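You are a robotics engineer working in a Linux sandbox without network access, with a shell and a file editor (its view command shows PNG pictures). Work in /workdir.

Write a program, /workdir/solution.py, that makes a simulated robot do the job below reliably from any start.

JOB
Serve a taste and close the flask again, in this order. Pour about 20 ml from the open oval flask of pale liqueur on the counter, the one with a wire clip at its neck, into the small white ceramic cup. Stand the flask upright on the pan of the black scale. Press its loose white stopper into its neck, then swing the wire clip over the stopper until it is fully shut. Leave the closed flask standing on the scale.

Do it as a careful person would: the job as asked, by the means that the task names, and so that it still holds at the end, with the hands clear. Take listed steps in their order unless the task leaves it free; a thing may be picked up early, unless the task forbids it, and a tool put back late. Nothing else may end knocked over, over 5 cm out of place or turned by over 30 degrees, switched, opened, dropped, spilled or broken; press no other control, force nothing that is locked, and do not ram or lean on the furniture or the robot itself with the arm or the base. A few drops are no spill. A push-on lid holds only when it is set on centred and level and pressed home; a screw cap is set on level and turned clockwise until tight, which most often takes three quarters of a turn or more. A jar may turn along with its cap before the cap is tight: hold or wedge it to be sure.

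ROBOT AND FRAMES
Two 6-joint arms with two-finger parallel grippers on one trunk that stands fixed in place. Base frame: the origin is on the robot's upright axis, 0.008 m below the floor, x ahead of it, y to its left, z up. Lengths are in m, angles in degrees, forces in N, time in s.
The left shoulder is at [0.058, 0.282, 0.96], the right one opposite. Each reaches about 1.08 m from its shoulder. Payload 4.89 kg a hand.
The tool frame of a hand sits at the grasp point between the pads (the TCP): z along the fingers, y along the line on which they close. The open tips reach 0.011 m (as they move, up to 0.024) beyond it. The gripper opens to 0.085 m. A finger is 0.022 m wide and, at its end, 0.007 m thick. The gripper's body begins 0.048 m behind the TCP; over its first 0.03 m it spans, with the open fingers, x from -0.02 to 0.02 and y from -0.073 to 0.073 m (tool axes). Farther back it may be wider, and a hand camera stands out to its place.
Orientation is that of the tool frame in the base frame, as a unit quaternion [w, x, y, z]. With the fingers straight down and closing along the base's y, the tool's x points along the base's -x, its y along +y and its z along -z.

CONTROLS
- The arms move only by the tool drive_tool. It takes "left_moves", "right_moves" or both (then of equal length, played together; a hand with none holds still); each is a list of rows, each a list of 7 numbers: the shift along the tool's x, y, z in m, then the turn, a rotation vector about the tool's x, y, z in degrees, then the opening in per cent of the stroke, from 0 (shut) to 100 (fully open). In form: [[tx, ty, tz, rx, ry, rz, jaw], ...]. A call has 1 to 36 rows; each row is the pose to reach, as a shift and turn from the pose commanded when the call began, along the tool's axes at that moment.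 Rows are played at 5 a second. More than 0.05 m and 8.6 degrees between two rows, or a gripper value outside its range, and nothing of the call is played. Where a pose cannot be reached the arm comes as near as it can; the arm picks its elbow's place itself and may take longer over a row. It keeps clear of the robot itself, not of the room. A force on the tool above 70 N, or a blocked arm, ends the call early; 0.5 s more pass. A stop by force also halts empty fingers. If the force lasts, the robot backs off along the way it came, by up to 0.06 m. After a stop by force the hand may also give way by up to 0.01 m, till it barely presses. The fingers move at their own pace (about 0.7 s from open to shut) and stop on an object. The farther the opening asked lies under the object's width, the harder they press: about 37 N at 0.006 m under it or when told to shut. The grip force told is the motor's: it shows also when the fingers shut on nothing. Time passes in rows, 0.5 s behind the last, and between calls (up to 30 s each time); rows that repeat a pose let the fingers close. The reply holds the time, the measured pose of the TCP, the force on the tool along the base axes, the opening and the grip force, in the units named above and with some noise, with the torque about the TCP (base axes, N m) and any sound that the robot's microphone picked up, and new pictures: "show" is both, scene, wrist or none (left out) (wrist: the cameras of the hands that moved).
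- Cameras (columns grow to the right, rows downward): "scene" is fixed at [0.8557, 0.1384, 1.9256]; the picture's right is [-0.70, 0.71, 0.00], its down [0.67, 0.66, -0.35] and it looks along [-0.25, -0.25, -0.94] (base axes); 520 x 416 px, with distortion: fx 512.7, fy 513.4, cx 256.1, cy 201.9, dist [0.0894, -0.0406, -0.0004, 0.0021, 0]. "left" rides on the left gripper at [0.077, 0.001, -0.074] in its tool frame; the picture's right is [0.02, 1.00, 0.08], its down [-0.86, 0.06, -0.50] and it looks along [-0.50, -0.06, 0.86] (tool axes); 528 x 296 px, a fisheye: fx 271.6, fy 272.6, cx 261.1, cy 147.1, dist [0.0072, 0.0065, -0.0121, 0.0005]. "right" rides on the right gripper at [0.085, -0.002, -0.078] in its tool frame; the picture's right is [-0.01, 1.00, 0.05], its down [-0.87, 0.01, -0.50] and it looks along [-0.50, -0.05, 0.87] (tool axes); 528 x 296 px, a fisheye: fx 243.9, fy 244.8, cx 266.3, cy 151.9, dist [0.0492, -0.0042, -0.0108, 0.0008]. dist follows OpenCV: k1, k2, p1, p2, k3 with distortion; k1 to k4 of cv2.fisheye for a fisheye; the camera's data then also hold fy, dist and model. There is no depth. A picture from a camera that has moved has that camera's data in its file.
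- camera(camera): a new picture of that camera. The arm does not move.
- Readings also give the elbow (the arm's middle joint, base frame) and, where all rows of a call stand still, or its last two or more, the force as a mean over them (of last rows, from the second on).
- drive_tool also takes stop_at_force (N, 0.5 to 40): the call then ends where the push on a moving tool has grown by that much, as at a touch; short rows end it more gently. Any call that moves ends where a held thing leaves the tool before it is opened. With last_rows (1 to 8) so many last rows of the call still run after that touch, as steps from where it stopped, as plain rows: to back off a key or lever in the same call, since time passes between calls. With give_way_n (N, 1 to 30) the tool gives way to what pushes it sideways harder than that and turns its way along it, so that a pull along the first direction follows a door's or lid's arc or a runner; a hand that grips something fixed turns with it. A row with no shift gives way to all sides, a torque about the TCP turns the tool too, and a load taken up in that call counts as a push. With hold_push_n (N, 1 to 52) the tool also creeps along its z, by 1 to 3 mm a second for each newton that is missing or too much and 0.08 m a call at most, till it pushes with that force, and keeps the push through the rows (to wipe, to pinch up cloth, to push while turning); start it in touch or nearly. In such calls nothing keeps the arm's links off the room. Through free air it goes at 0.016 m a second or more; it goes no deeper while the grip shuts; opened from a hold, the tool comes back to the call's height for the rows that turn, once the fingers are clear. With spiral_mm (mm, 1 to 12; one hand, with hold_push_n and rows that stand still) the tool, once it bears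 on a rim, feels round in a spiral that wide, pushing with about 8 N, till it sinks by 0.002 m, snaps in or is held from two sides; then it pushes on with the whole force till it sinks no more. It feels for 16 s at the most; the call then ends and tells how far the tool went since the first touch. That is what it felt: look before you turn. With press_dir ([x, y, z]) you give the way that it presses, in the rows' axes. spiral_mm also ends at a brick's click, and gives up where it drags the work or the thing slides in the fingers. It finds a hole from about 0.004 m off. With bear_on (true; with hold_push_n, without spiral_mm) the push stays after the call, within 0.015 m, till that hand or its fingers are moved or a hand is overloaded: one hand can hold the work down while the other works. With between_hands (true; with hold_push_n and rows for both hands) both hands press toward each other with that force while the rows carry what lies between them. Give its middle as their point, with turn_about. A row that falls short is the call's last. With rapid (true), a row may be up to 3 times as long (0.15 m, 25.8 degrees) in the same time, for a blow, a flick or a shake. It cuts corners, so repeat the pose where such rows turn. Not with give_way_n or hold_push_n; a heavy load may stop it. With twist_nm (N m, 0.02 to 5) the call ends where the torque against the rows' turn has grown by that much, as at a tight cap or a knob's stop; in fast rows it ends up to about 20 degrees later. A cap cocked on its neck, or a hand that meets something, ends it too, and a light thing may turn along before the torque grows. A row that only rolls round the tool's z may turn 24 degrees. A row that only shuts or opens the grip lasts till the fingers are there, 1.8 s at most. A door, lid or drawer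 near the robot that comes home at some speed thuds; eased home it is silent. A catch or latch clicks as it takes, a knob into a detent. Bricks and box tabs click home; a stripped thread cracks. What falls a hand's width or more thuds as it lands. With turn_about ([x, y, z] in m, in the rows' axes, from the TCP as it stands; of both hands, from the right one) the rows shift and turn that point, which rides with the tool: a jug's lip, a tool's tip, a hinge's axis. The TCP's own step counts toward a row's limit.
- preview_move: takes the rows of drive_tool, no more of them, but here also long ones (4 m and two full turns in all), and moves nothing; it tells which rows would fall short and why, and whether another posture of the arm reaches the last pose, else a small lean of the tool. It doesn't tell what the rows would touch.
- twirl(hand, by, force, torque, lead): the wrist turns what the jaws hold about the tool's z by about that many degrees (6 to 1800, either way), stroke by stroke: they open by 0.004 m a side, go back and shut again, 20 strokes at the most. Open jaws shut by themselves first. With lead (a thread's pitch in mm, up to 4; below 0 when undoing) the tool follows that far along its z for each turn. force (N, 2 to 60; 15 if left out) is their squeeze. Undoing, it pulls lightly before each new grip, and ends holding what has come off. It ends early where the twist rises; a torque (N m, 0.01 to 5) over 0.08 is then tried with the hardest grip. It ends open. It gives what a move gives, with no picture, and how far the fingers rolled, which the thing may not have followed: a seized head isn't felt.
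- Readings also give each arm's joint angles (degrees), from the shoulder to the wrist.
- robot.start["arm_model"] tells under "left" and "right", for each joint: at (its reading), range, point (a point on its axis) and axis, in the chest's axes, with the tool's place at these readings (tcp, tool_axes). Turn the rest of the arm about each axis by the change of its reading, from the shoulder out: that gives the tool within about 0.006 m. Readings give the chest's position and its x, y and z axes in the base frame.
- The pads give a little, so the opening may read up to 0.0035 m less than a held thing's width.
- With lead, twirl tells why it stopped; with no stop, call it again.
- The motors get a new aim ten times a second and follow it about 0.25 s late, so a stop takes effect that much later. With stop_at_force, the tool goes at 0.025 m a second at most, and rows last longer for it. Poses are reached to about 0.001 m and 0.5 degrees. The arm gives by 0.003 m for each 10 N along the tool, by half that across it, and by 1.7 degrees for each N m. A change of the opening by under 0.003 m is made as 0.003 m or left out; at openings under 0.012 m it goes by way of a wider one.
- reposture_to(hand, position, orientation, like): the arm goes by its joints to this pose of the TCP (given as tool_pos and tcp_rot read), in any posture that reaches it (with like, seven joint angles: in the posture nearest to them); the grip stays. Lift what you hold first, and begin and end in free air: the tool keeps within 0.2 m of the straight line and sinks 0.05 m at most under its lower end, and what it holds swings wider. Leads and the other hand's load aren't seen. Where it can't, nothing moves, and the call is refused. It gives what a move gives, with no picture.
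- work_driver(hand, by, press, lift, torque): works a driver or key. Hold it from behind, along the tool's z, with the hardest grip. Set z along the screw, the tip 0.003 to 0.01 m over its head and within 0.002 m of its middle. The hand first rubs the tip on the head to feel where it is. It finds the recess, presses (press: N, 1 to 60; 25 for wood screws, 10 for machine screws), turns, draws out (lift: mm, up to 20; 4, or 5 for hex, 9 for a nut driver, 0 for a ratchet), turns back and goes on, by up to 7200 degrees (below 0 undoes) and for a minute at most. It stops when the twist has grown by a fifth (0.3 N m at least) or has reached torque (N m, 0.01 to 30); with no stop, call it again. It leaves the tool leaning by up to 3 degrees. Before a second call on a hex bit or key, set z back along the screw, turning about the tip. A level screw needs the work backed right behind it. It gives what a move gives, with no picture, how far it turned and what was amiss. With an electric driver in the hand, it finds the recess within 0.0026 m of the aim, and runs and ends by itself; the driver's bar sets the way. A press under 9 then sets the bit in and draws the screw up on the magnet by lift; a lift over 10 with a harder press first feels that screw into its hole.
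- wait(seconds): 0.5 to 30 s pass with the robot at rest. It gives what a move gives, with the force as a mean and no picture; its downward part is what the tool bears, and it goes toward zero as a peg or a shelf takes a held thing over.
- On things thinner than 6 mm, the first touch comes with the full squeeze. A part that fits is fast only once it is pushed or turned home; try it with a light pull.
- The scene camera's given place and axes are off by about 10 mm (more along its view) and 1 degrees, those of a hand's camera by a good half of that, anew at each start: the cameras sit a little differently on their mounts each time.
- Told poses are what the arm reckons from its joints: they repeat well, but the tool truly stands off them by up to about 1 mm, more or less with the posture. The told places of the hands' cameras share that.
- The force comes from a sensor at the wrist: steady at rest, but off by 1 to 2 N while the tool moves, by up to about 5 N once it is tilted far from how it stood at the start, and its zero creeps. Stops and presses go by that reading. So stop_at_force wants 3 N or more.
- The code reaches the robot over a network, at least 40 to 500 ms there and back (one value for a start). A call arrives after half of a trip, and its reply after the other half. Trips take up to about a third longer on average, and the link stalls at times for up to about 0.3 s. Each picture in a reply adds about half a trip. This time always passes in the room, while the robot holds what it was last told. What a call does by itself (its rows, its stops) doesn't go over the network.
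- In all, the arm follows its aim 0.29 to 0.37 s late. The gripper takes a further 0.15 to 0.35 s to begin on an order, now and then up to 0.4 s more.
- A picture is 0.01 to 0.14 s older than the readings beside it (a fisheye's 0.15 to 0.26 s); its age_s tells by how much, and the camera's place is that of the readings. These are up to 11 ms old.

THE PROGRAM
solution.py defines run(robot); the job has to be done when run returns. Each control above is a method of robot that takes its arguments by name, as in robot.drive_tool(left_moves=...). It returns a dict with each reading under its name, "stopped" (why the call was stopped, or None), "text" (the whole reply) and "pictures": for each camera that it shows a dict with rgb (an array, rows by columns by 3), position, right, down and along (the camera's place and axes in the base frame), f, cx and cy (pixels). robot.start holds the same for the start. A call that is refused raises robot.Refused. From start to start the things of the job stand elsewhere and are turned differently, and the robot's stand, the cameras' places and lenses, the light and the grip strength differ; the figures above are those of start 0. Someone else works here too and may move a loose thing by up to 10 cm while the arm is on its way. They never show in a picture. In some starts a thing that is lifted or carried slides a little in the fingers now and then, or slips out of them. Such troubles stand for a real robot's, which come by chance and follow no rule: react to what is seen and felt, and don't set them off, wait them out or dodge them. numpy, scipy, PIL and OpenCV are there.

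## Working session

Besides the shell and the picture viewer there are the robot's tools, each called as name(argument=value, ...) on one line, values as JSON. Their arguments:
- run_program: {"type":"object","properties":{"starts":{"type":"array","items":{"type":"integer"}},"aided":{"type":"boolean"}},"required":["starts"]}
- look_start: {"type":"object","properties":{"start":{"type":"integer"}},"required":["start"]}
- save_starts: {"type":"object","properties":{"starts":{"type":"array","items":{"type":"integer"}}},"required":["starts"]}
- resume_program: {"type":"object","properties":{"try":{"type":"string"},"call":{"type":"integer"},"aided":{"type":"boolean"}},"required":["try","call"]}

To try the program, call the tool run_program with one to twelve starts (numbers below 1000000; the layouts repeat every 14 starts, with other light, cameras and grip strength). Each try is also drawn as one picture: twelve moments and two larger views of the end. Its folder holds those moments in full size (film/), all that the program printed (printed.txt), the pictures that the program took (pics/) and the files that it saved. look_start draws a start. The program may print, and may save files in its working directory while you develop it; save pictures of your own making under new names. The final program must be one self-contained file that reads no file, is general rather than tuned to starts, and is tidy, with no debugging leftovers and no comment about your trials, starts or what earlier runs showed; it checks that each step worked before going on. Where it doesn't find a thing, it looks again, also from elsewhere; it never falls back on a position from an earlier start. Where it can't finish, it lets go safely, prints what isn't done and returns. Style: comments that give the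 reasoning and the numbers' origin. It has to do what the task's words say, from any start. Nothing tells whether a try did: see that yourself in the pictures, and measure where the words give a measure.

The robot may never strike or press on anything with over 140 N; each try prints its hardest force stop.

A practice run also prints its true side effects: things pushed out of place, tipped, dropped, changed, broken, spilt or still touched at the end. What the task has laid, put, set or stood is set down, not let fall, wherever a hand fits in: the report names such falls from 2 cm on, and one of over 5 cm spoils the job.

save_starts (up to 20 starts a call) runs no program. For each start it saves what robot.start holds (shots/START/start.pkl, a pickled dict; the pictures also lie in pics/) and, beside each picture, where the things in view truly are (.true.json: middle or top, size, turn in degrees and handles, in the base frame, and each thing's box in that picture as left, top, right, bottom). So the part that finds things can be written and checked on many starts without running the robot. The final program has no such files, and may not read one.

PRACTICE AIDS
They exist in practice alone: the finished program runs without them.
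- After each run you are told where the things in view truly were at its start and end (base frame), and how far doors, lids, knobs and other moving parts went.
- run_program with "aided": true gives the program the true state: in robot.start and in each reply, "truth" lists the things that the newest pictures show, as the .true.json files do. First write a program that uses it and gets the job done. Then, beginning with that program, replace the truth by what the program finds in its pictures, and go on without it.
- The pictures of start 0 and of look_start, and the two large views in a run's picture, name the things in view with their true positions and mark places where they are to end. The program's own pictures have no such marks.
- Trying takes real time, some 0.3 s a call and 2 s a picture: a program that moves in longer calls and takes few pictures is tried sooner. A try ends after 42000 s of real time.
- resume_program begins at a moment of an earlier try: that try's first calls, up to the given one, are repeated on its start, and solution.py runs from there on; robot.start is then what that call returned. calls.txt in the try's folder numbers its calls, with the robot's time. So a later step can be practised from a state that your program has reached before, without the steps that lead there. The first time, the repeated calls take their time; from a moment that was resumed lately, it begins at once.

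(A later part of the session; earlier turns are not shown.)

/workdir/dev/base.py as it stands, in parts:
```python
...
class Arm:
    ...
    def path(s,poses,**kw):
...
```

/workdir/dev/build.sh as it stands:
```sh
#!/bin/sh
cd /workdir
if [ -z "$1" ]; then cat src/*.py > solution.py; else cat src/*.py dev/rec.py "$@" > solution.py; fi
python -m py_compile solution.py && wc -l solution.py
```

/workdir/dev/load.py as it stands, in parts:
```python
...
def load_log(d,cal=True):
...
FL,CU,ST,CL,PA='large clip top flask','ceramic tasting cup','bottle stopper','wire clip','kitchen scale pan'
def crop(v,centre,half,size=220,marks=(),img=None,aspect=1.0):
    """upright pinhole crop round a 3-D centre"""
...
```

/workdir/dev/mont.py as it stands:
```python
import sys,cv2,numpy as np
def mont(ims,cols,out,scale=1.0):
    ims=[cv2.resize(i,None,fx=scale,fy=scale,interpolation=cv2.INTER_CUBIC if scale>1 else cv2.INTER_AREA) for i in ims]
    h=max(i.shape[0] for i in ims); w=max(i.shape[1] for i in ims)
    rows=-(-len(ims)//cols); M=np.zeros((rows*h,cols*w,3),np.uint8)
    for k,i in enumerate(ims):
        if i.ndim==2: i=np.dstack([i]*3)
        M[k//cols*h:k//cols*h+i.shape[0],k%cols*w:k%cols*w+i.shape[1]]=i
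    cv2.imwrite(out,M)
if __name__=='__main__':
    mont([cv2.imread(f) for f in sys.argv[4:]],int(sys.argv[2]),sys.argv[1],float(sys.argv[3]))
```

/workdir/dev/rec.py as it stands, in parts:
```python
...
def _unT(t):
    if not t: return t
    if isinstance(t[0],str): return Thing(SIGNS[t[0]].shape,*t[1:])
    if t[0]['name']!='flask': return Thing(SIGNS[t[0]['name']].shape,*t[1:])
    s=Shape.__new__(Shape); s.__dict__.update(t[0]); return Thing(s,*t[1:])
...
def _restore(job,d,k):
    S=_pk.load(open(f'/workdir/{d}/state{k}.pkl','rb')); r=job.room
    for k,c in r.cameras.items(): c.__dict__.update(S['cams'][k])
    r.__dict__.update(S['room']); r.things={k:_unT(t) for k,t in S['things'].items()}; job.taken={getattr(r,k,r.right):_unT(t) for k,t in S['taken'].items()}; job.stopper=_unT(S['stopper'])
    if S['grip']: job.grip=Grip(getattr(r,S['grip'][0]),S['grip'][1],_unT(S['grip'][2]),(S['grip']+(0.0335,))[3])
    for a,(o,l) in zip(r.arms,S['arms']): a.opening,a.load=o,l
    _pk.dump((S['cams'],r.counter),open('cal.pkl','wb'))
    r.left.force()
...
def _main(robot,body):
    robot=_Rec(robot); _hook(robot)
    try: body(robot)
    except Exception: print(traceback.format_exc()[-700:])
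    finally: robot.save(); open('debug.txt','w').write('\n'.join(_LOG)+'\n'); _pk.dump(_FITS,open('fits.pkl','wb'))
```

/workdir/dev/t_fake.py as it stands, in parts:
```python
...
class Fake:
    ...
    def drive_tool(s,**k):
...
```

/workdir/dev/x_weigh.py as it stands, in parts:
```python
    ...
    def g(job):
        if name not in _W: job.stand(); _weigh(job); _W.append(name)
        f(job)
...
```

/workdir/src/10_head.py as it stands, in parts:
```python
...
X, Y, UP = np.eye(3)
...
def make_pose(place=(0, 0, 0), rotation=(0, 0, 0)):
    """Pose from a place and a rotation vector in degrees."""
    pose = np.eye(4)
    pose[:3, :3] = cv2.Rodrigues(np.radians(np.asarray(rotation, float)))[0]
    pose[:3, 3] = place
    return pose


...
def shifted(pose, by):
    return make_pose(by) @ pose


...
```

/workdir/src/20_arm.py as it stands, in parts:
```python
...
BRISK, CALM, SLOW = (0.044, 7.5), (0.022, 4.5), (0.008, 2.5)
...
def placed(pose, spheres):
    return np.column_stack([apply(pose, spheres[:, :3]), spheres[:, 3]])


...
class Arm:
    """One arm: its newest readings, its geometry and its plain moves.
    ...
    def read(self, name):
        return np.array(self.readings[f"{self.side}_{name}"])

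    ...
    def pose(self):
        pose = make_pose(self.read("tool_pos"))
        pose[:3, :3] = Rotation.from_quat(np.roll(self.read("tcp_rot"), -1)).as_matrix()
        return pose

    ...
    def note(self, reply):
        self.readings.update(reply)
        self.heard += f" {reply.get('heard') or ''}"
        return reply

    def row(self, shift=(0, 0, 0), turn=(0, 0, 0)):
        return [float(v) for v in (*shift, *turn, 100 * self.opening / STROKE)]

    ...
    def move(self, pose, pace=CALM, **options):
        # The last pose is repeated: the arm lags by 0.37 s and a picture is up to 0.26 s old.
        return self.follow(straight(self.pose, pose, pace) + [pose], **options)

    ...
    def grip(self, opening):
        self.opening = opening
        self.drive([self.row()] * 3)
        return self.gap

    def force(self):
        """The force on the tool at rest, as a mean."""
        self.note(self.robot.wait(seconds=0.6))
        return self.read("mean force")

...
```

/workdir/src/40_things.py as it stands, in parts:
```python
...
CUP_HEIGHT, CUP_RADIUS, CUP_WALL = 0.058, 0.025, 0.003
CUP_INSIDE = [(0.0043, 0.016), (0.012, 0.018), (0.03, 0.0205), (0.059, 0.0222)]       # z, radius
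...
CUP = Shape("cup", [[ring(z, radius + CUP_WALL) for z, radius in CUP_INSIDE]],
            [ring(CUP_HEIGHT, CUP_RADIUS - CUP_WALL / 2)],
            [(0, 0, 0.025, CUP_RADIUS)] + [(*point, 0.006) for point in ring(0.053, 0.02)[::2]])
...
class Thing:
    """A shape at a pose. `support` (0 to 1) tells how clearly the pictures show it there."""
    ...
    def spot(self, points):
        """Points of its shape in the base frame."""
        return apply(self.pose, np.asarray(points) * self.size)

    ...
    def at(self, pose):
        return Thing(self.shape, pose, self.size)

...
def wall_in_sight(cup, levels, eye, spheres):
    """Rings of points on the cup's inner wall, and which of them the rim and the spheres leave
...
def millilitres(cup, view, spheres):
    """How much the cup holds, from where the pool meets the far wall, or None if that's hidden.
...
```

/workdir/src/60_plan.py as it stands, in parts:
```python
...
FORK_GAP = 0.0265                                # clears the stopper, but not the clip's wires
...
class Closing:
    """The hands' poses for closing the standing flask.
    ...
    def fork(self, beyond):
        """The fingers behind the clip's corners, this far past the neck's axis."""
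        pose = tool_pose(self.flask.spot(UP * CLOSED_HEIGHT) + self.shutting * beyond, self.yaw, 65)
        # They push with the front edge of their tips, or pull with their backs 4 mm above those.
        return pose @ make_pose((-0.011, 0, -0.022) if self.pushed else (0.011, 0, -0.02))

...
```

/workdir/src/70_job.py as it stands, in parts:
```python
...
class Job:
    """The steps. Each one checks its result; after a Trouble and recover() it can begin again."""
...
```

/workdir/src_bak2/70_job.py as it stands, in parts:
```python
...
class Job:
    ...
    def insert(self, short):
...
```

```bash
cd /workdir && export OMP_NUM_THREADS=1; cat > /tmp/e1.py <<'E'
import sys; sys.path.insert(0,'dev')
from load import *
for d,lo in (('runs/025_start26',250),('runs/025_start29',325),('runs/025_start21',0),('runs/025_start34',0)):
    log=pickle.load(open(d+'/log.pkl','rb')); last=None; print(d)
    for k,(n,kw,r,st) in enumerate(log):
        T={t['name']:t for t in r.get('truth') or []}
        if FL in T and k>=lo and 'shut_clip' in st:
            t=T[FL]; cur=(np.round(t['centre'],3).tolist(),t['yaw'],t['tilt'],T.get(CL,{}).get('now'))
            if cur!=last: print(' ',k,cur)
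            last=cur
        if k>lo+120 and lo: break
E
python /tmp/e1.py
```

```text
runs/025_start26
  250 ([0.775, -0.292, 0.956], -44.0, 0, 5.6)
  257 ([0.774, -0.293, 0.956], -44.0, 1, 5.6)
  264 ([0.774, -0.293, 0.956], -44.0, 0, 5.6)
  265 ([0.775, -0.292, 0.956], -43.0, 0, 5.5)
  266 ([0.775, -0.292, 0.956], -43.0, 1, 5.5)
  267 ([0.776, -0.292, 0.956], -43.0, 1, 5.5)
  268 ([0.776, -0.291, 0.956], -43.0, 1, 5.4)
  270 ([0.776, -0.291, 0.956], -43.0, 1, 5.3)
  271 ([0.776, -0.291, 0.956], -43.0, 1, 4.8)
  272 ([0.776, -0.291, 0.956], -43.0, 0, 4.7)
  273 ([0.776, -0.292, 0.956], -43.0, 0, 4.6)
  274 ([0.776, -0.292, 0.956], -43.0, 0, 4.5)
  275 ([0.776, -0.291, 0.956], -43.0, 0, 4.5)
  276 ([0.776, -0.291, 0.956], -44.0, 1, 4.4)
  277 ([0.776, -0.291, 0.956], -44.0, 1, 4.3)
  278 ([0.774, -0.293, 0.956], -57.0, 1, 4.4)
  279 ([0.774, -0.293, 0.956], -58.0, 1, 4.3)
  280 ([0.773, -0.293, 0.956], -64.0, 1, 3.9)
  281 ([0.772, -0.292, 0.956], -67.0, 1, 4.0)
  282 ([0.771, -0.292, 0.956], -77.0, 2, 4.2)
  283 ([0.771, -0.292, 0.957], -78.0, 2, 4.2)
  284 ([0.77, -0.292, 0.957], -79.0, 2, 4.1)
  285 ([0.767, -0.294, 0.956], -80.0, 1, 5.6)
  286 ([0.768, -0.289, 0.956], -80.0, 1, 5.6)
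  287 ([0.767, -0.29, 0.956], -80.0, 2, 5.6)
  288 ([0.766, -0.29, 0.956], -78.0, 0, 5.6)
  289 ([0.765, -0.291, 0.956], -78.0, 0, 5.6)
  328 ([0.765, -0.291, 0.956], -78.0, 0, 5.4)
  329 ([0.765, -0.29, 0.956], -78.0, 0, 5.1)
  330 ([0.766, -0.289, 0.956], -78.0, 0, 4.8)
  331 ([0.766, -0.289, 0.956], -78.0, 0, 4.5)
  332 ([0.766, -0.288, 0.956], -78.0, 0, 4.2)
  333 ([0.766, -0.288, 0.956], -78.0, 0, 3.9)
  334 ([0.765, -0.288, 0.956], -78.0, 0, 3.9)
  335 ([0.765, -0.287, 0.956], -78.0, 0, 3.9)
  336 ([0.766, -0.287, 0.956], -77.0, 0, 3.9)
  337 ([0.766, -0.286, 0.956], -77.0, 1, 3.8)
  338 ([0.765, -0.286, 0.956], -77.0, 1, 3.8)
  339 ([0.765, -0.286, 0.956], -77.0, 1, 3.7)
  340 ([0.765, -0.285, 0.956], -77.0, 1, 3.7)
  341 ([0.765, -0.285, 0.956], -77.0, 1, 3.6)
  342 ([0.765, -0.284, 0.956], -77.0, 1, 3.5)
  343 ([0.762, -0.291, 0.957], -79.0, 2, 5.5)
  344 ([0.762, -0.291, 0.957], -79.0, 2, 5.6)
  345 ([0.76, -0.29, 0.956], -79.0, 1, 5.6)
  347 ([0.761, -0.29, 0.956], -79.0, 1, 5.6)
  353 ([0.758, -0.291, 0.956], -79.0, 0, 5.6)
  364 ([0.758, -0.291, 1.006], -79.0, 0, 5.6)
runs/025_start29
  325 ([0.852, -0.229, 0.96], -37.0, 0, 5.6)
  340 ([0.852, -0.229, 0.96], -36.0, 0, 5.5)
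  341 ([0.853, -0.229, 0.96], -36.0, 0, 5.4)
  342 ([0.853, -0.228, 0.96], -36.0, 0, 5.2)
  343 ([0.853, -0.228, 0.96], -36.0, 0, 4.9)
  344 ([0.853, -0.228, 0.96], -35.0, 0, 4.7)
  345 ([0.854, -0.228, 0.96], -35.0, 1, 4.6)
  346 ([0.854, -0.228, 0.96], -35.0, 1, 4.5)
  347 ([0.854, -0.228, 0.96], -34.0, 0, 4.4)
  348 ([0.854, -0.228, 0.96], -34.0, 0, 4.3)
  349 ([0.854, -0.228, 0.96], -33.0, 0, 4.2)
  350 ([0.854, -0.228, 0.96], -33.0, 0, 4.1)
  351 ([0.848, -0.227, 0.961], -25.0, 5, 4.4)
  352 ([0.844, -0.224, 0.962], -21.0, 7, 4.0)
  353 ([0.844, -0.224, 0.962], -20.0, 7, 3.8)
  354 ([0.845, -0.223, 0.962], -20.0, 7, 3.8)
  355 ([0.845, -0.223, 0.962], -19.0, 7, 3.7)
  356 ([0.845, -0.223, 0.962], -19.0, 8, 3.5)
  357 ([0.845, -0.222, 0.962], -17.0, 8, 3.4)
  358 ([0.844, -0.223, 0.962], -13.0, 9, 2.7)
  359 ([0.843, -0.224, 0.962], -7.0, 9, 2.7)
  360 ([0.843, -0.221, 0.962], 2.0, 10, 2.6)
  361 ([0.857, -0.203, 0.962], 1.0, 11, 0.0)
  362 ([0.856, -0.203, 0.962], 1.0, 11, 0.0)
  364 ([0.846, -0.2, 0.961], 17.0, 4, -0.0)
  365 ([0.843, -0.205, 0.96], 17.0, 0, 0.0)
  402 ([0.844, -0.206, 1.009], 17.0, 0, 0.0)
  409 ([0.844, -0.205, 1.009], 17.0, 0, 0.0)
  410 ([0.859, -0.235, 1.013], -31.0, 0, 0.0)
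  411 ([0.859, -0.236, 1.013], -31.0, 0, 0.0)
  414 ([0.858, -0.235, 0.96], -31.0, 0, -0.0)
  415 ([0.858, -0.235, 0.96], -32.0, 0, 0.0)
  436 ([0.858, -0.234, 0.96], -32.0, 0, 0.0)
  437 ([0.858, -0.235, 0.96], -32.0, 0, 0.0)
  440 ([0.858, -0.236, 0.96], -32.0, 0, 0.0)
  441 ([0.857, -0.236, 0.96], -32.0, 0, 0.1)
  443 ([0.856, -0.236, 0.96], -32.0, 0, 0.2)
  446 ([0.856, -0.236, 0.96], -32.0, 0, 0.3)
runs/025_start21
  208 ([0.872, -0.193, 0.965], 141.0, 0, 85.0)
  216 ([0.873, -0.192, 0.965], 141.0, 1, 85.0)
  225 ([0.873, -0.192, 0.967], 142.0, 1, 84.2)
  226 ([0.872, -0.193, 0.968], 141.0, 1, 79.2)
  227 ([0.872, -0.194, 0.968], 141.0, 1, 71.7)
  228 ([0.872, -0.193, 0.966], 141.0, 1, 57.9)
  229 ([0.872, -0.194, 0.966], 141.0, 1, 51.4)
  230 ([0.871, -0.195, 0.966], 141.0, 0, 47.3)
  231 ([0.87, -0.196, 0.966], 141.0, 0, 43.6)
  232 ([0.87, -0.197, 0.966], 141.0, 1, 37.4)
  233 ([0.869, -0.197, 0.966], 142.0, 1, 36.8)
  234 ([0.87, -0.196, 0.965], 142.0, 1, 23.5)
  235 ([0.87, -0.196, 0.965], 142.0, 1, 17.1)
  236 ([0.87, -0.196, 0.965], 142.0, 1, 12.1)
  237 ([0.87, -0.196, 0.965], 142.0, 1, 6.3)
  238 ([0.87, -0.196, 0.965], 142.0, 2, 4.9)
  239 ([0.869, -0.197, 0.965], 141.0, 2, 4.5)
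  240 ([0.868, -0.198, 0.965], 141.0, 3, 4.1)
  241 ([0.87, -0.196, 0.965], 142.0, 2, 3.8)
  242 ([0.873, -0.192, 0.965], 142.0, 1, 5.5)
  244 ([0.873, -0.191, 0.965], 142.0, 0, 5.5)
  256 ([0.874, -0.191, 0.965], 142.0, 0, 5.5)
  263 ([0.873, -0.191, 0.965], 142.0, 0, 5.2)
  264 ([0.873, -0.191, 0.965], 142.0, 0, 4.7)
  265 ([0.873, -0.191, 0.965], 142.0, 0, 2.3)
  266 ([0.874, -0.19, 0.965], 142.0, 0, -0.0)
  267 ([0.873, -0.191, 0.965], 142.0, 0, -0.0)
runs/025_start34
  174 ([0.844, -0.098, 0.954], -36.0, 0, 85.0)
  190 ([0.844, -0.098, 0.954], -36.0, 0, 84.9)
  191 ([0.844, -0.098, 0.956], -36.0, 0, 82.7)
  192 ([0.844, -0.098, 0.956], -36.0, 0, 72.0)
  193 ([0.844, -0.098, 0.956], -36.0, 0, 60.2)
  194 ([0.845, -0.098, 0.956], -36.0, 0, 49.8)
  195 ([0.844, -0.099, 0.955], -36.0, 0, 35.4)
  196 ([0.844, -0.098, 0.955], -36.0, 0, 26.4)
  197 ([0.844, -0.098, 0.955], -36.0, 0, 17.5)
  198 ([0.845, -0.097, 0.955], -36.0, 0, 11.6)
  199 ([0.844, -0.097, 0.955], -36.0, 0, 5.2)
  200 ([0.845, -0.096, 0.955], -36.0, 1, 4.8)
  201 ([0.846, -0.096, 0.955], -36.0, 1, 4.4)
  202 ([0.846, -0.095, 0.955], -35.0, 2, 3.8)
  203 ([0.847, -0.094, 0.955], -35.0, 2, 0.6)
  204 ([0.845, -0.096, 0.954], -36.0, 1, 0.3)
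  205 ([0.844, -0.099, 0.954], -36.0, 0, 0.0)
  206 ([0.844, -0.098, 0.954], -36.0, 0, 0.0)
  228 ([0.844, -0.098, 0.954], -35.0, 0, -0.0)
  230 ([0.845, -0.098, 0.954], -35.0, 0, -0.0)
  231 ([0.845, -0.097, 0.954], -35.0, 0, -0.0)
  232 ([0.845, -0.097, 0.954], -35.0, 1, -0.0)
  234 ([0.845, -0.097, 0.954], -35.0, 0, -0.0)
  236 ([0.846, -0.097, 0.954], -34.0, 0, -0.0)
  237 ([0.846, -0.096, 0.954], -34.0, 0, -0.0)
  241 ([0.847, -0.095, 0.954], -34.0, 0, -0.0)
  244 ([0.843, -0.1, 0.955], -37.0, 1, -0.0)
  247 ([0.842, -0.101, 0.954], -37.0, 0, -0.0)
  248 ([0.842, -0.102, 0.954], -37.0, 0, 0.0)
```

```bash
cd /workdir && export OMP_NUM_THREADS=1; cat > dev/t_press.py <<'E'
import sys; sys.path.insert(0,'dev')
from load import *
for d in sys.argv[1:]:
    log=pickle.load(open(d+'/log.pkl','rb')); rd={}; T={}; print(d); out=[]
    for k,(n,kw,r,st) in enumerate(log):
        rd.update(r); T.update({t['name']:t for t in r.get('truth') or []})
        if 'press_clip' in st:
            if n=='wait':
                free=np.array(rd['right_mean force'])
                if out: print('   ',' '.join(out))
                A=Arm(None,'right',rd); fl=T[FL]; P=make_pose((*fl['centre'][:2],fl['foot_top_z'][0]),UP*fl['yaw']); Q=np.linalg.inv(P)@A.pose
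                out=['[%d %s tcp %s]'%(k,'push' if Q[1,2]>0 else 'pull',np.round(Q[:3,3]*1000,1))]
            if 'advance' in st: out.append('%.0fN/%s%s'%(np.linalg.norm(np.array(rd['right_force'])-free),T[CL].get('now'),'*' if 'click' in (r.get('heard') or '') else ''))
    print('   ',' '.join(out))
E
python dev/t_press.py runs/025_start26 runs/025_start29 runs/025_start21 runs/024_start* runs/023_start*
```

```text
runs/025_start26
    [263 push tcp [  3.  -41.5 208.4]] 5N/5.5 8N/5.5 12N/5.5 15N/5.4 20N/5.4 23N/5.3 25N/4.8 29N/4.7 31N/4.6 35N/4.5 38N/4.5 42N/4.4 45N/4.3 45N/4.4 49N/4.3 51N/3.9 53N/4.0 55N/4.2 58N/4.2 62N/4.1 14N/5.6
    [327 push tcp [  0.5 -39.8 208.6]] 6N/5.1 11N/4.8 16N/4.5 19N/4.2 24N/3.9 28N/3.9 32N/3.9 37N/3.9 41N/3.8 45N/3.8 49N/3.7 54N/3.7 59N/3.6 62N/3.5 1N/5.5
    [406 push tcp [  1.4 -40.1 207.4]] 4N/5.4 9N/5.0 12N/4.8 16N/4.5 20N/4.2 23N/4.0 28N/3.7 31N/3.5 34N/2.3 36N/0.2* 0N/-0.0
runs/025_start29
    [338 push tcp [ -4.2 -40.4 207.4]] 6N/5.5 8N/5.4 12N/5.2 15N/4.9 20N/4.7 22N/4.6 25N/4.5 29N/4.4 31N/4.3 34N/4.2 37N/4.1 36N/4.4 39N/4.0 43N/3.8 45N/3.8 49N/3.7 52N/3.5 54N/3.4 57N/2.7 57N/2.7 3N/2.6 2N/0.0*
    [438 push tcp [ -1.4  21.8 215.8]] 7N/0.0 10N/0.1 13N/0.1 17N/0.2 20N/0.2 23N/0.2 25N/0.3 29N/0.3 32N/0.3 18N/21.8 20N/22.0 24N/22.2 27N/22.5 29N/22.5 32N/22.6 37N/22.8 40N/23.2 44N/24.9 46N/26.4 48N/31.0 51N/36.8 50N/44.8 1N/44.2 1N/44.1 1N/44.0 2N/44.0 4N/43.7
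    [615 push tcp [ -1.8 -40.4 206.4]] 5N/5.4 8N/5.2 11N/4.9 15N/4.6 19N/4.4 22N/4.1 25N/3.8 27N/3.7 30N/3.4 32N/-0.0* 1N/-0.0
runs/025_start21
    [262 pull tcp [  1.8 -19.9 215.5]] 3N/4.7 7N/2.3 8N/-0.0* 0N/-0.0
runs/024_start14
    [180 push tcp [ -1.6 -39.3 207.5]] 4N/4.5 8N/3.7 9N/-0.0* 0N/0.0
runs/024_start18
    [251 pull tcp [ -1.1 -20.2 215.8]] 4N/5.4 8N/5.2 12N/4.9 15N/4.7 19N/4.5 23N/4.2 25N/4.1 28N/4.0 31N/3.8 34N/3.6 35N/-0.0* 0N/-0.0
runs/024_start20
    
runs/024_start21
    
runs/024_start24
    [360 pull tcp [ -0.8 -21.4 214.7]] 4N/5.5 7N/5.3 11N/5.0 13N/4.9 18N/4.7 21N/4.5 24N/4.3 28N/4.1 31N/4.0 34N/3.8 38N/3.6 41N/3.4 42N/-0.0* 1N/-0.0
runs/024_start26
    
runs/023_start15
    [218 push tcp [  0.6 -39.5 207.3]] 6N/4.8 8N/4.5 12N/4.0 15N/3.5 15N/-0.0* 0N/0.0
runs/023_start16
    [179 pull tcp [ -1.1 -21.1 216.2]] 5N/5.4 9N/5.1 11N/5.0 14N/4.8 18N/4.6 20N/4.4 24N/4.2 26N/4.1 29N/3.9 34N/3.6 36N/3.5 37N/-0.0* 1N/-0.0
runs/023_start18
    
runs/023_start21
    [181 push tcp [ -1.3 -42.9 207. ]] 2N/5.2 6N/4.0 8N/3.6 10N/-0.0* 1N/-0.0
```

```bash
cd /workdir && export OMP_NUM_THREADS=1; cat dev/t_slip.py; cat > /tmp/e2.py <<'E'
import sys; sys.path.insert(0,'dev')
from load import *
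d='runs/025_start31'
log=pickle.load(open(d+'/log.pkl','rb')); last=None; rd={}
for k,(n,kw,r,st) in enumerate(log):
    rd.update(r); T={t['name']:t for t in r.get('truth') or []}
    if ST in T:
        t=T[ST]; cur=(np.round(t['centre'],3).tolist(),t['yaw'],t['tilt']); A=Arm(None,'right',rd)
        if cur!=last: print(' ',k,rd['time_s'],cur,np.round(A.pose[:3,3],3),A.gap,st[2:5],(r.get('stopped') or '')[:50],r.get('heard'))
        last=cur
print(T.get(ST))
E
python /tmp/e2.py; python dev/t_slip.py runs/025_start* runs/024_start* runs/023_start* 2>&1 | cut -c1-150 | tail -40
```

```text
import sys; sys.path.insert(0,'dev')
from load import *
for d in sys.argv[1:]:
    log=pickle.load(open(d+'/log.pkl','rb')); rd={}; last={}; out=[]
    for k,(n,kw,r,st) in enumerate(log):
        rd.update(r)
        if n!='drive_tool': continue
        for t in r.get('truth') or []:
            for s in('left','right'):
                A=Arm(None,s,rd)
                if t['name'] in(FL,ST):
                    p=apply(np.linalg.inv(A.pose),t['centre']); key=(s,t['name'])
                    if A.read('grip_force')>20 and np.linalg.norm(p)<0.05 and abs(A.gap-(0.033 if t['name']==FL else 0.0235))<0.004:
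                        if key in last and np.linalg.norm(p-last[key])>0.0022: out.append('%d:%s %s %s'%(k,t['name'][-5:],[x for x in st if x not in('drive','follow','move')][0],np.round(A.pose[:3,:3]@(p-last[key])*1000).astype(int)))
                        last[key]=p
                    else: last.pop(key,None)
    print(d,'; '.join(out))
  8 16.1 ([0.814, -0.086, 0.865], -109.0, 0) [ 0.42 -0.38  1.22] 0.0853 ['move', 'visit', 'survey']  None
  196 450.8 ([0.802, -0.119, 0.926], -109.0, 0) [ 0.801 -0.122  0.951] 0.0237 ['move', 'take_stopper', 'plug']  None
  197 453.0 ([0.776, -0.068, 0.865], 135.0, 180) [ 0.801 -0.121  1.044] 0.0 ['travel', 'face_flask', 'flask_held'] stopped in row 7 (right hand): the held thing left thud
  223 522.6 ([0.777, -0.068, 0.865], 135.0, 180) [ 0.776 -0.072  0.89 ] 0.0237 ['clasp', 'take_stopper', 'plug']  None
  224 526.3 ([0.765, -0.101, 0.926], 135.0, 180) [ 0.763 -0.104  0.951] 0.0237 ['move', 'take_stopper', 'plug']  None
  225 532.7 ([0.819, -0.306, 1.098], 119.0, 180) [ 0.817 -0.309  1.123] 0.0237 ['travel', 'face_flask', 'flask_held']  None
  237 554.0 ([0.841, -0.275, 1.085], 120.0, 180) [ 0.839 -0.278  1.11 ] 0.0231 ['move', 'press_stopper', 'plug']  None
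  238 555.8 ([0.841, -0.275, 1.066], 121.0, 180) [ 0.838 -0.278  1.092] 0.0231 ['move', 'press_stopper', 'plug']  None
  239 573.2 ([0.841, -0.275, 1.065], 120.0, 180) [ 0.839 -0.278  1.09 ] 0.0231 ['plug', 'succeeds', 'run']  None
  240 590.1 ([0.841, -0.276, 1.065], 121.0, 180) [ 0.839 -0.278  1.09 ] 0.0231 ['plug', 'succeeds', 'run']  None
  241 592.2 ([0.841, -0.276, 1.091], 122.0, 179) [ 0.839 -0.279  1.116] 0.0231 ['move', 'nudge', 'plug']  None
  246 601.8 ([0.818, -0.308, 1.161], 122.0, 179) [ 0.816 -0.311  1.186] 0.0231 ['move', 'withdraw', 'recover']  None
  247 607.8 ([0.496, -0.312, 1.18], 96.0, 145) [ 0.48  -0.32   1.199] 0.0231 ['travel', 'withdraw', 'recover']  None
  252 623.9 ([0.799, -0.318, 0.885], 0.0, 50) [ 0.668 -0.313  1.158] 0.0 ['travel', 'face_flask', 'flask_held'] stopped in row 14 (right hand): the held thing lef thud
  253 625.2 ([0.79, -0.317, 0.885], 2.0, 49) [ 0.668 -0.313  1.157] 0.0 ['recover', 'succeeds', 'run']  None
  274 663.0 ([0.791, -0.318, 0.885], 0.0, 49) [ 0.784 -0.328  0.906] 0.0239 ['clasp', 'take_stopper', 'plug']  None
  275 666.7 ([0.759, -0.355, 0.934], -1.0, 49) [ 0.752 -0.365  0.956] 0.0239 ['move', 'take_stopper', 'plug']  None
  276 671.1 ([0.819, -0.303, 1.101], 8.0, 35) [ 0.816 -0.309  1.125] 0.0239 ['travel', 'face_flask', 'flask_held']  None
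  286 686.7 ([0.841, -0.274, 1.086], 6.0, 49) [ 0.835 -0.284  1.108] 0.0239 ['move', 'press_stopper', 'plug']  None
  287 688.6 ([0.841, -0.274, 1.069], 6.0, 49) [ 0.835 -0.284  1.09 ] 0.0239 ['move', 'press_stopper', 'plug']  None
  288 706.1 ([0.841, -0.274, 1.065], 6.0, 49) [ 0.835 -0.285  1.086] 0.0239 ['plug', 'succeeds', 'run']  None
  289 723.0 ([0.841, -0.274, 1.065], 5.0, 49) [ 0.834 -0.284  1.086] 0.0239 ['plug', 'succeeds', 'run']  None
  290 725.2 ([0.841, -0.275, 1.091], 5.0, 49) [ 0.835 -0.285  1.112] 0.0239 ['move', 'nudge', 'plug']  None
  293 730.8 ([0.841, -0.274, 1.09], 5.0, 49) [ 0.835 -0.285  1.112] 0.0239 ['move', 'flask_held', '__exit__']  None
  294 737.9 ([0.776, -0.335, 0.907], -1.0, 49) [ 0.769 -0.345  0.928] 0.0239 ['travel', 'put_stopper_back', 'plug']  None
  295 743.3 ([0.791, -0.318, 0.885], -2.0, 49) [ 0.783 -0.327  0.907] 0.0239 ['move', 'put_stopper_back', 'plug'] stopped in row 24 (right hand): the force on the t None
  315 786.5 ([0.791, -0.318, 0.885], -1.0, 49) [ 0.784 -0.328  0.907] 0.0237 ['clasp', 'take_stopper', 'plug']  None
  316 790.2 ([0.76, -0.356, 0.935], -2.0, 49) [ 0.753 -0.366  0.956] 0.0237 ['move', 'take_stopper', 'plug']  None
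  317 794.7 ([0.82, -0.304, 1.1], 8.0, 35) [ 0.816 -0.309  1.124] 0.0237 ['travel', 'face_flask', 'flask_held']  None
  327 810.1 ([0.843, -0.271, 1.087], 4.0, 49) [ 0.836 -0.281  1.108] 0.0237 ['move', 'press_stopper', 'plug']  None
  328 812.0 ([0.843, -0.271, 1.069], 4.0, 49) [ 0.836 -0.281  1.091] 0.0237 ['move', 'press_stopper', 'plug']  None
  329 829.5 ([0.842, -0.276, 1.065], 2.0, 51) [ 0.835 -0.287  1.087] 0.0237 ['plug', 'succeeds', 'run']  None
  330 846.5 ([0.841, -0.275, 1.065], 1.0, 51) [ 0.834 -0.286  1.087] 0.0237 ['plug', 'succeeds', 'run']  None
  331 848.6 ([0.842, -0.275, 1.091], 0.0, 51) [ 0.835 -0.286  1.112] 0.0237 ['move', 'nudge', 'plug']  None
  335 861.5 ([0.778, -0.335, 0.907], -2.0, 50) [ 0.77  -0.345  0.929] 0.0237 ['travel', 'put_stopper_back', 'plug']  None
  336 866.9 ([0.792, -0.317, 0.885], -3.0, 49) [ 0.784 -0.327  0.907] 0.0237 ['move', 'put_stopper_back', 'plug'] stopped in row 24 (right hand): the force on the t None
{'name': 'bottle stopper', 'centre': [0.792, -0.317, 0.885], 'size': [0.024, 0.024, 0.017], 'yaw': -3.0, 'tilt': 49, 'foot_top_z': [0.867, 0.903]}
runs/025_start21 
runs/025_start26 278:opper advance [-1  2  0]
runs/025_start29 49:flask travel [-1  1 -6]; 93:flask fill_cup [-2 -1 -1]; 153:flask fill_cup [-8 -2 -4]; 176:flask travel [-1  1 -2]; 460:opper advan
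runs/025_start31 37:flask nudge [-3  1 -6]; 119:flask travel [-1  0 -4]; 127:flask fill_cup [ 0 -2  0]; 153:flask fill_cup [-4 -4  0]
runs/025_start34 45:flask travel [-2  1 -5]; 120:flask fill_cup [-2 -5 -1]
runs/024_start14 45:flask travel [-4  1 -7]; 50:flask fill_cup [-2 -1 -1]
runs/024_start18 
runs/024_start20 
runs/024_start21 
runs/024_start24 49:flask travel [-1  1 -4]; 64:flask fill_cup [ 0  2 -1]; 66:flask fill_cup [-1  3  1]
runs/024_start26 
runs/023_start15 37:flask nudge [  0   0 -24]; 47:flask fill_cup [-4 -1 -3]; 53:flask fill_cup [-3 -1 -1]; 75:flask travel [ 0  0 -3]; 106:flask nudge
runs/023_start16 
runs/023_start18 
runs/023_start21 
```

```bash
cd /workdir && export OMP_NUM_THREADS=1; python - <<'E'
import glob,json,collections
c=collections.Counter()
for f in glob.glob('shots/*/pics/*.true.json')+glob.glob('shots/*/*.true.json'):
    j=json.load(open(f)); L=j if isinstance(j,list) else j.get('things',j)
    for t in L:
        if t['name']=='bottle stopper': c[(f.split('/')[1],t.get('tilt'))]+=1
print(len(c),collections.Counter(k[1] for k in c))
E
cat > dev/t_level.py <<'E'
import sys; sys.path.insert(0,'dev')
from load import *
def grab(d):
    views,cams,h,truth,log=load_log(d); V={v.k:v for v in views}; out=[]
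    for who,ks,t0,sp,t1,sup in pickle.load(open(d+'/fits.pkl','rb')):
        if who=='read_cup':
            v=V[ks[0]]; t=v.truth[FL]
            out.append((v,Thing(CUP,t0[1],t0[2]),Thing(CUP,t1[1],t1[2],sup)))
    S=sorted(glob.glob(d+'/state*.pkl'),key=lambda f:int(f.split('state')[1][:-4])); res=[]
    for v,a,b in out:
        s=pickle.load(open([f for f in S if int(f.split('state')[1][:-4])<=v.k][-1],'rb')); A=Arm(None,s['grip'][0],v.rd)
        res.append((v,a,b,placed(A.pose,s['arms'][A.side=='right'][1])))
    return res
if __name__=='__main__':
  rows=[]
  for d in sys.argv[1:]:
    ims=[]; txt=[]
    for v,a,cup,sph in grab(d):
        step,band=0.00025,8; levels=np.arange(CUP_INSIDE[0][0],CUP_HEIGHT-0.006,step)
        points,ins=wall_in_sight(cup,levels,v.place,sph); ins&=v.at(v.clear,points)>0.99
        col=v.at(v.rgb[...,0]+v.rgb[...,2],points); hidden=~(ins[2*band:]&ins[:-2*band]); en=(~hidden).sum(1)>=4
        over,under=np.ma.array(col[2*band:],mask=hidden),col[:-2*band]; fall=np.ma.median(over-under,axis=1).filled(0)*en
        e=np.argmax(ndimage.gaussian_filter1d(fall,3)); vol=(np.pi*np.interp(levels[:e+band],*zip(*CUP_INSIDE))**2).sum()*step*cup.size**3*1e6
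        txt.append('%.0f:%.2f'%(vol,fall[e]/np.ma.median(over[e])))
    print(d[5:],' '.join(txt))
E
python dev/t_level.py runs/025_start* runs/024_start{14,18,24} runs/023_start{15,16}
```

```text
3 Counter({0: 3})
025_start21 53:0.13 54:0.13 53:0.14 53:0.15 53:0.14 53:0.12 2:0.18 52:0.10 2:0.23 3:0.42 6:0.42 8:0.53 15:0.38 20:0.35 18:0.33
025_start26 51:0.11 51:0.13 2:0.21 2:0.24 52:0.11 2:0.21 2:0.22 52:0.14 2:0.23 2:0.25 4:0.51 10:0.41 12:0.42 16:0.40 17:0.42 20:0.41 20:0.39
025_start29 2:0.18 2:0.19 2:0.19 2:0.18 2:0.20 2:0.20 2:0.21 2:0.18 2:0.22 2:0.17 2:0.38 7:0.44 13:0.27 22:0.26 19:0.25 19:0.24 19:0.27 19:0.25 19:0.29 19:0.27 19:0.26 19:0.24 20:0.26 20:0.27
025_start31 2:0.15 2:0.15 53:0.09 2:0.15 2:0.16 2:0.17 2:0.16 2:0.16 2:0.15 2:0.21 2:0.44 7:0.42 11:0.34 14:0.37 19:0.31 20:0.30 18:0.37
025_start34 2:0.26 2:0.24 2:0.23 2:0.24 2:0.19 2:0.19 2:0.21 2:0.19 2:0.24 2:0.20 2:0.44 7:0.37 12:0.35 12:0.33 20:0.32 18:0.35
024_start14 2:0.24 2:0.22 2:0.25 2:0.24 52:0.09 51:0.09 52:0.10 51:0.10 49:0.09 2:0.29 5:0.39 8:0.36 12:0.35 15:0.34 15:0.31 23:0.34 20:0.33
024_start18 53:0.10 54:0.10 53:0.11 54:0.10 54:0.11 53:0.10 53:0.09 53:0.08 2:0.11 3:0.41 8:0.38 11:0.37 15:0.35 16:0.36 19:0.35 20:0.38 20:0.35
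024_start24 2:0.13 52:0.10 52:0.10 51:0.10 52:0.10 52:0.09 51:0.10 2:0.13 2:0.14 2:0.12 2:0.21 4:0.47 6:0.47 12:0.34 18:0.31 21:0.33 19:0.33
023_start15 2:0.27 2:0.26 2:0.29 2:0.26 2:0.29 2:0.28 2:0.30 2:0.00 53:0.13 53:0.12 51:0.11 49:0.09 50:0.09 51:0.09 25:0.35
023_start16 2:0.21 2:0.15 2:0.22 2:0.19 2:0.20 2:0.16 2:0.19 2:0.18 2:0.17 2:0.19 2:0.27 5:0.35 11:0.34 19:0.37 21:0.33 21:0.33
```

```bash
cd /workdir && export OMP_NUM_THREADS=1; cat > /tmp/e3.py <<'E'
import sys; sys.path.insert(0,'dev')
from t_level import *
rows=[]
for d in sys.argv[1:]:
    G=grab(d); k=[i for i,g in enumerate(G) if 'fill_cup' not in g[0].st][0]; ims=[]
    fin=G[k][2]
    print(d,[np.round((g[2].pose[:2,3]-g[1].pose[:2,3])*1000,1).tolist() for g in G[k-3:k+1]],['%.1f/%.1f/%.1f'%tuple(millilitres(c,g[0],g[3]) for c in (g[2],g[1],fin)) for g in G[k-3:k+1]])
    for v,a,cup,sph in G[k-3:k+1]: ims.append(crop(v,cup.spot(UP*0.045),0.036,230))
    rows.append(np.hstack(ims))
cv2.imwrite('pics/m.png',np.vstack(rows))
E
python /tmp/e3.py runs/025_start{21,31,34} runs/024_start14; ls shots/3 shots/3/pics; head -c 600 shots/3/pics/*scene*.true.json
```

```text
runs/025_start21 [[0.0, 0.0], [0.0, 0.0], [0.0, 0.0], [0.0, 0.0]] ['7.5/7.5/7.5', '14.5/14.5/14.5', '19.8/19.8/19.8', '18.3/18.3/18.3']
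runs/025_start31 [[-0.1, -0.2], [-0.2, -0.3], [-0.0, -0.0], [-0.0, -0.0]] ['13.7/13.7/13.7', '18.6/20.1/20.1', '20.4/20.4/20.1', '18.3/18.6/18.3']
runs/025_start34 [[0.0, 0.0], [0.0, 0.0], [0.4, -0.0], [0.1, -0.0]] ['12.0/12.0/12.0', '11.8/11.8/12.0', '20.1/20.4/20.4', '18.3/18.6/18.3']
runs/024_start14 [[0.4, -0.7], [0.1, -0.8], [0.1, -0.7], [0.0, -0.0]] ['14.5/13.4/13.4', '14.8/13.7/13.7', '23.2/21.6/21.9', '20.4/20.4/20.4']
shots/3:
pics
start.pkl

shots/3/pics:
000_left.json
000_left.png
000_left.true.json
000_right.json
000_right.png
000_right.true.json
000_scene.json
000_scene.png
000_scene.true.json
{"time_s": 0.0, "things": [{"name": "large clip top flask", "centre": [0.867, -0.016, 0.948], "size": [0.071, 0.034, 0.182], "yaw": -28.0, "tilt": 0, "foot_top_z": [0.857, 1.039], "box": [288, 341, 312, 373]}, {"name": "ceramic tasting cup", "centre": [0.877, 0.184, 0.886], "size": [0.05, 0.049, 0.058], "yaw": -133.0, "tilt": 0, "foot_top_z": [0.857, 0.915], "box": [379, 362, 407, 387]}, {"name": "kitchen scale pan", "top": [0.868, -0.3, 0.875], "size": [0.146, 0.14], "yaw": -84.0}, {"name": "wire clip", "centre": [0.855, -0.038, 1.015], "handles": [[0.848, -0.051, 1.016]], "moves": "turns", "
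```

View /workdir/pics/m.png

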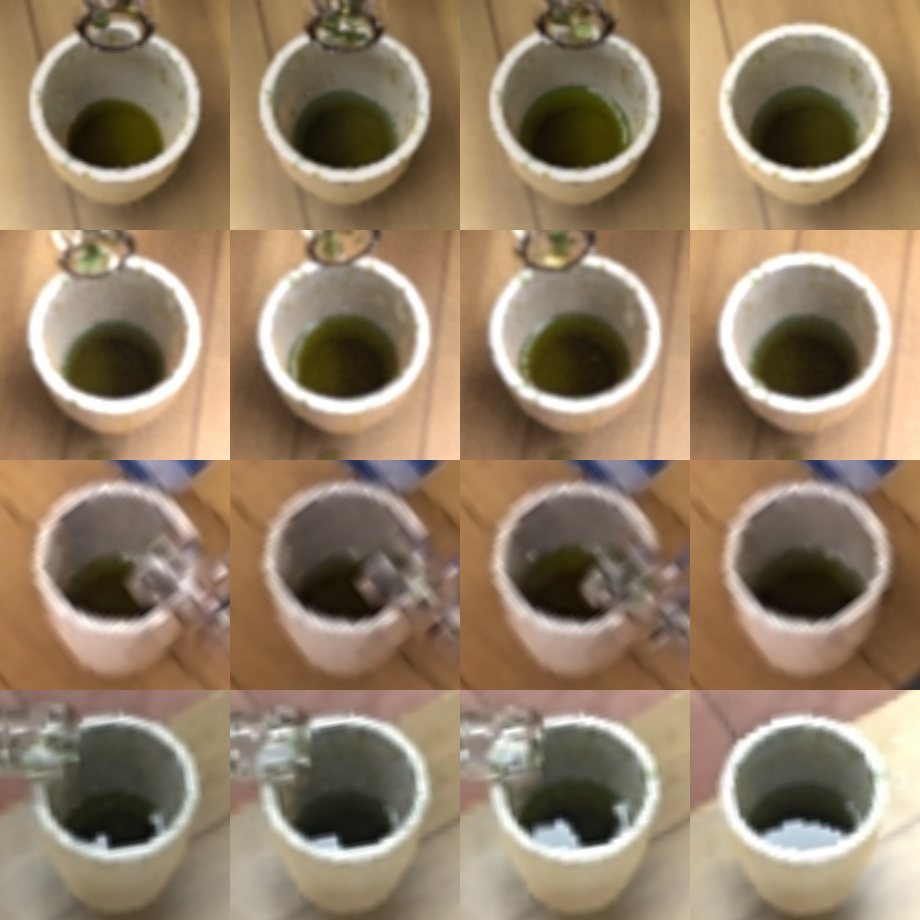

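```bash
cd /workdir && export OMP_NUM_THREADS=1; python - <<'E'
import glob,json,collections
c=collections.Counter()
for f in glob.glob('shots/*/pics/*.true.json'):
    for t in json.load(open(f))['things']: c[(t['name'],t.get('tilt'))]+=1
print(c)
import pickle
c=collections.Counter()
for f in glob.glob('runs/01[6-9]*/log.pkl')+glob.glob('runs/02[45]*/log.pkl'):
    for n,kw,r,st in pickle.load(open(f,'rb')):
        t=[t for t in r.get('truth') or [] if t['name']=='bottle stopper']
        if t: c[t[0]['tilt']]+=1; break
print(c)
E
grep track_flask runs/025_start31/debug.txt | awk 'NR%3==0' | cut -c1-120 | head -14;  grep track_flask runs/025_start29/debug.txt | cut -c1-120 | sed -n 8,18p
```

```text
Counter({('large clip top flask', 0): 120, ('ceramic tasting cup', 0): 120, ('kitchen scale pan', None): 120, ('wire clip', None): 120, ('kitchen scale tare button', None): 24, ('bottle stopper', 0): 9, ('kitchen scale', 0): 6, ('screw cap', 0): 6, ('funnel', 0): 3, ('limoncello tasting bottle', 0): 3})
Counter({0: 31})
79 track_flask flask sup 0.21 moved 0.0 0.0 err [ 1.5  0.4 -1.4] tilt 0.5/0 yaw -0.8
126 track_flask flask sup 0.25 moved 2.0 0.1 err [ 1.2 -5.2 -3.4] tilt 56.2/56
132 track_flask flask sup 0.47 moved 0.9 0.3 err [ 1.7  1.5 -0.3] tilt 67.7/68
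138 track_flask flask sup 0.43 moved 0.0 0.0 err [ 0.7  1.  -0.3] tilt 73.9/74
144 track_flask flask sup 0.27 moved 0.0 0.0 err [-1.4  0.5 -0.2] tilt 80.3/80
150 track_flask flask sup 0.28 moved 0.0 0.0 err [ 0.8  0.9 -0.9] tilt 83.3/83
173 track_flask flask sup 0.24 moved 0.1 0.0 err [-0.   0.4 -1. ] tilt 2.1/1 yaw -1.6
100 track_flask flask sup 0.28 moved 1.6 0.7 err [ 0.1 -0.1 -1.5] tilt 69.7/69
102 track_flask flask sup 0.30 moved 0.0 0.0 err [-0.3  0.2 -1.3] tilt 71.8/71
104 track_flask flask sup 0.31 moved 0.0 0.0 err [-0.  -0.2 -1.3] tilt 74.2/74
106 track_flask flask sup 0.27 moved 0.0 0.0 err [ 0.3 -0.5 -1.2] tilt 76.1/75
108 track_flask flask sup 0.28 moved 0.0 0.0 err [ 0.6 -0.3 -1.1] tilt 78.1/78
110 track_flask flask sup 0.25 moved 1.1 0.4 err [-0.3  0.1 -1.2] tilt 80.1/80
112 track_flask flask sup 0.27 moved 0.1 0.0 err [-0.8 -0.9 -1.5] tilt 82.3/82
114 track_flask flask sup 0.27 moved 0.3 0.3 err [ 0.5  0.  -1.4] tilt 84.4/84
116 track_flask flask sup 0.24 moved 0.1 0.0 err [-0.1  0.3 -0.9] tilt 83.6/83
129 track_flask flask sup 0.36 moved 0.0 0.0 err [-0.5  0.4 -0.4] tilt 55.4/55
154 track_flask flask sup 0.37 moved 1.8 0.9 err [ 1.7 -1.  -0.5] tilt 53.4/54
```

```bash
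cd /workdir && export OMP_NUM_THREADS=1; sed -n '248,262p' runs/025_start26/calls.txt | cut -c1-100; cat > dev/x_fork.py <<'E'
def _body(robot):
    job=Job(robot); _restore(job,'runs/025_start26',209); room=job.room; left,right=room.arms
    F=[f for f in _pk.load(open('/workdir/runs/025_start26/fits.pkl','rb')) if f[0]=='flask_held' and 259 in f[1]][0]
    closing=Closing(room,_unT(F[4])); way=closing.shutting; side=np.cross(way,UP); left.opening=0.0
    right.grip(FORK_GAP)
    right.move(shifted(closing.fork(-0.02), UP * 0.03))
    def advance(s):
        rows = {}
        for arm, sign in ((right, 1), (left, -1)):
            shift = sign * 0.0015 * way @ arm.pose[:3, :3]; turn = 0.3 * (arm is left) * np.cross(way, UP) @ arm.pose[:3, :3]
            rows[f"{arm.side}_moves"] = [arm.row(s * shift, s * turn)]*2
        right.note(robot.drive_tool(**rows))
    def mv(p,*a,**k):
        try: right.move(p,*a,**k)
        except Trouble: right.move(p,*a,**k)
    for dz in (0,0.002,-0.002):
      for dy in (0,-0.001,-0.002,-0.003,-0.004,-0.005):
        off=side*dy+UP*dz
        mv(shifted(closing.fork(-0.012),off),SLOW); free=right.force()
        mv(shifted(closing.fork(-0.002),off),(0.002,1),stop_at_force=3); at=way@(right.pose-closing.fork(0))[:3,3]
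        out=[]
        for k in range(3):
            advance(2); f=right.read('force')-free; out.append('%.0f,%.0f,%.0f/%s g%.1f'%(-f@way,f@side,f[2],robot.truth['wire clip']['now'],right.gap*1000))
        for k in range(3): advance(-2)
        print(dz*1000,dy*1000,'at %.1f'%(at*1000),' | '.join(out),robot.truth[_FL]['yaw'],robot.truth.get(_ST,{}).get('centre'))
        mv(shifted(closing.fork(-0.012),off),SLOW)
def run(robot): _main(robot,_body)
E
dev/build.sh dev/x_fork.py
```

```text
248 574.0 s drive_tool
249 574.2 s camera
250 574.5 s camera
251 577.4 s drive_tool
252 577.6 s camera
253 578.0 s camera
254 578.3 s camera
255 580.8 s drive_tool
256 582.9 s drive_tool
257 584.8 s drive_tool
258 585.0 s camera
259 585.4 s camera
260 587.7 s drive_tool
261 589.1 s drive_tool
262 591.6 s drive_tool
1784 solution.py
```

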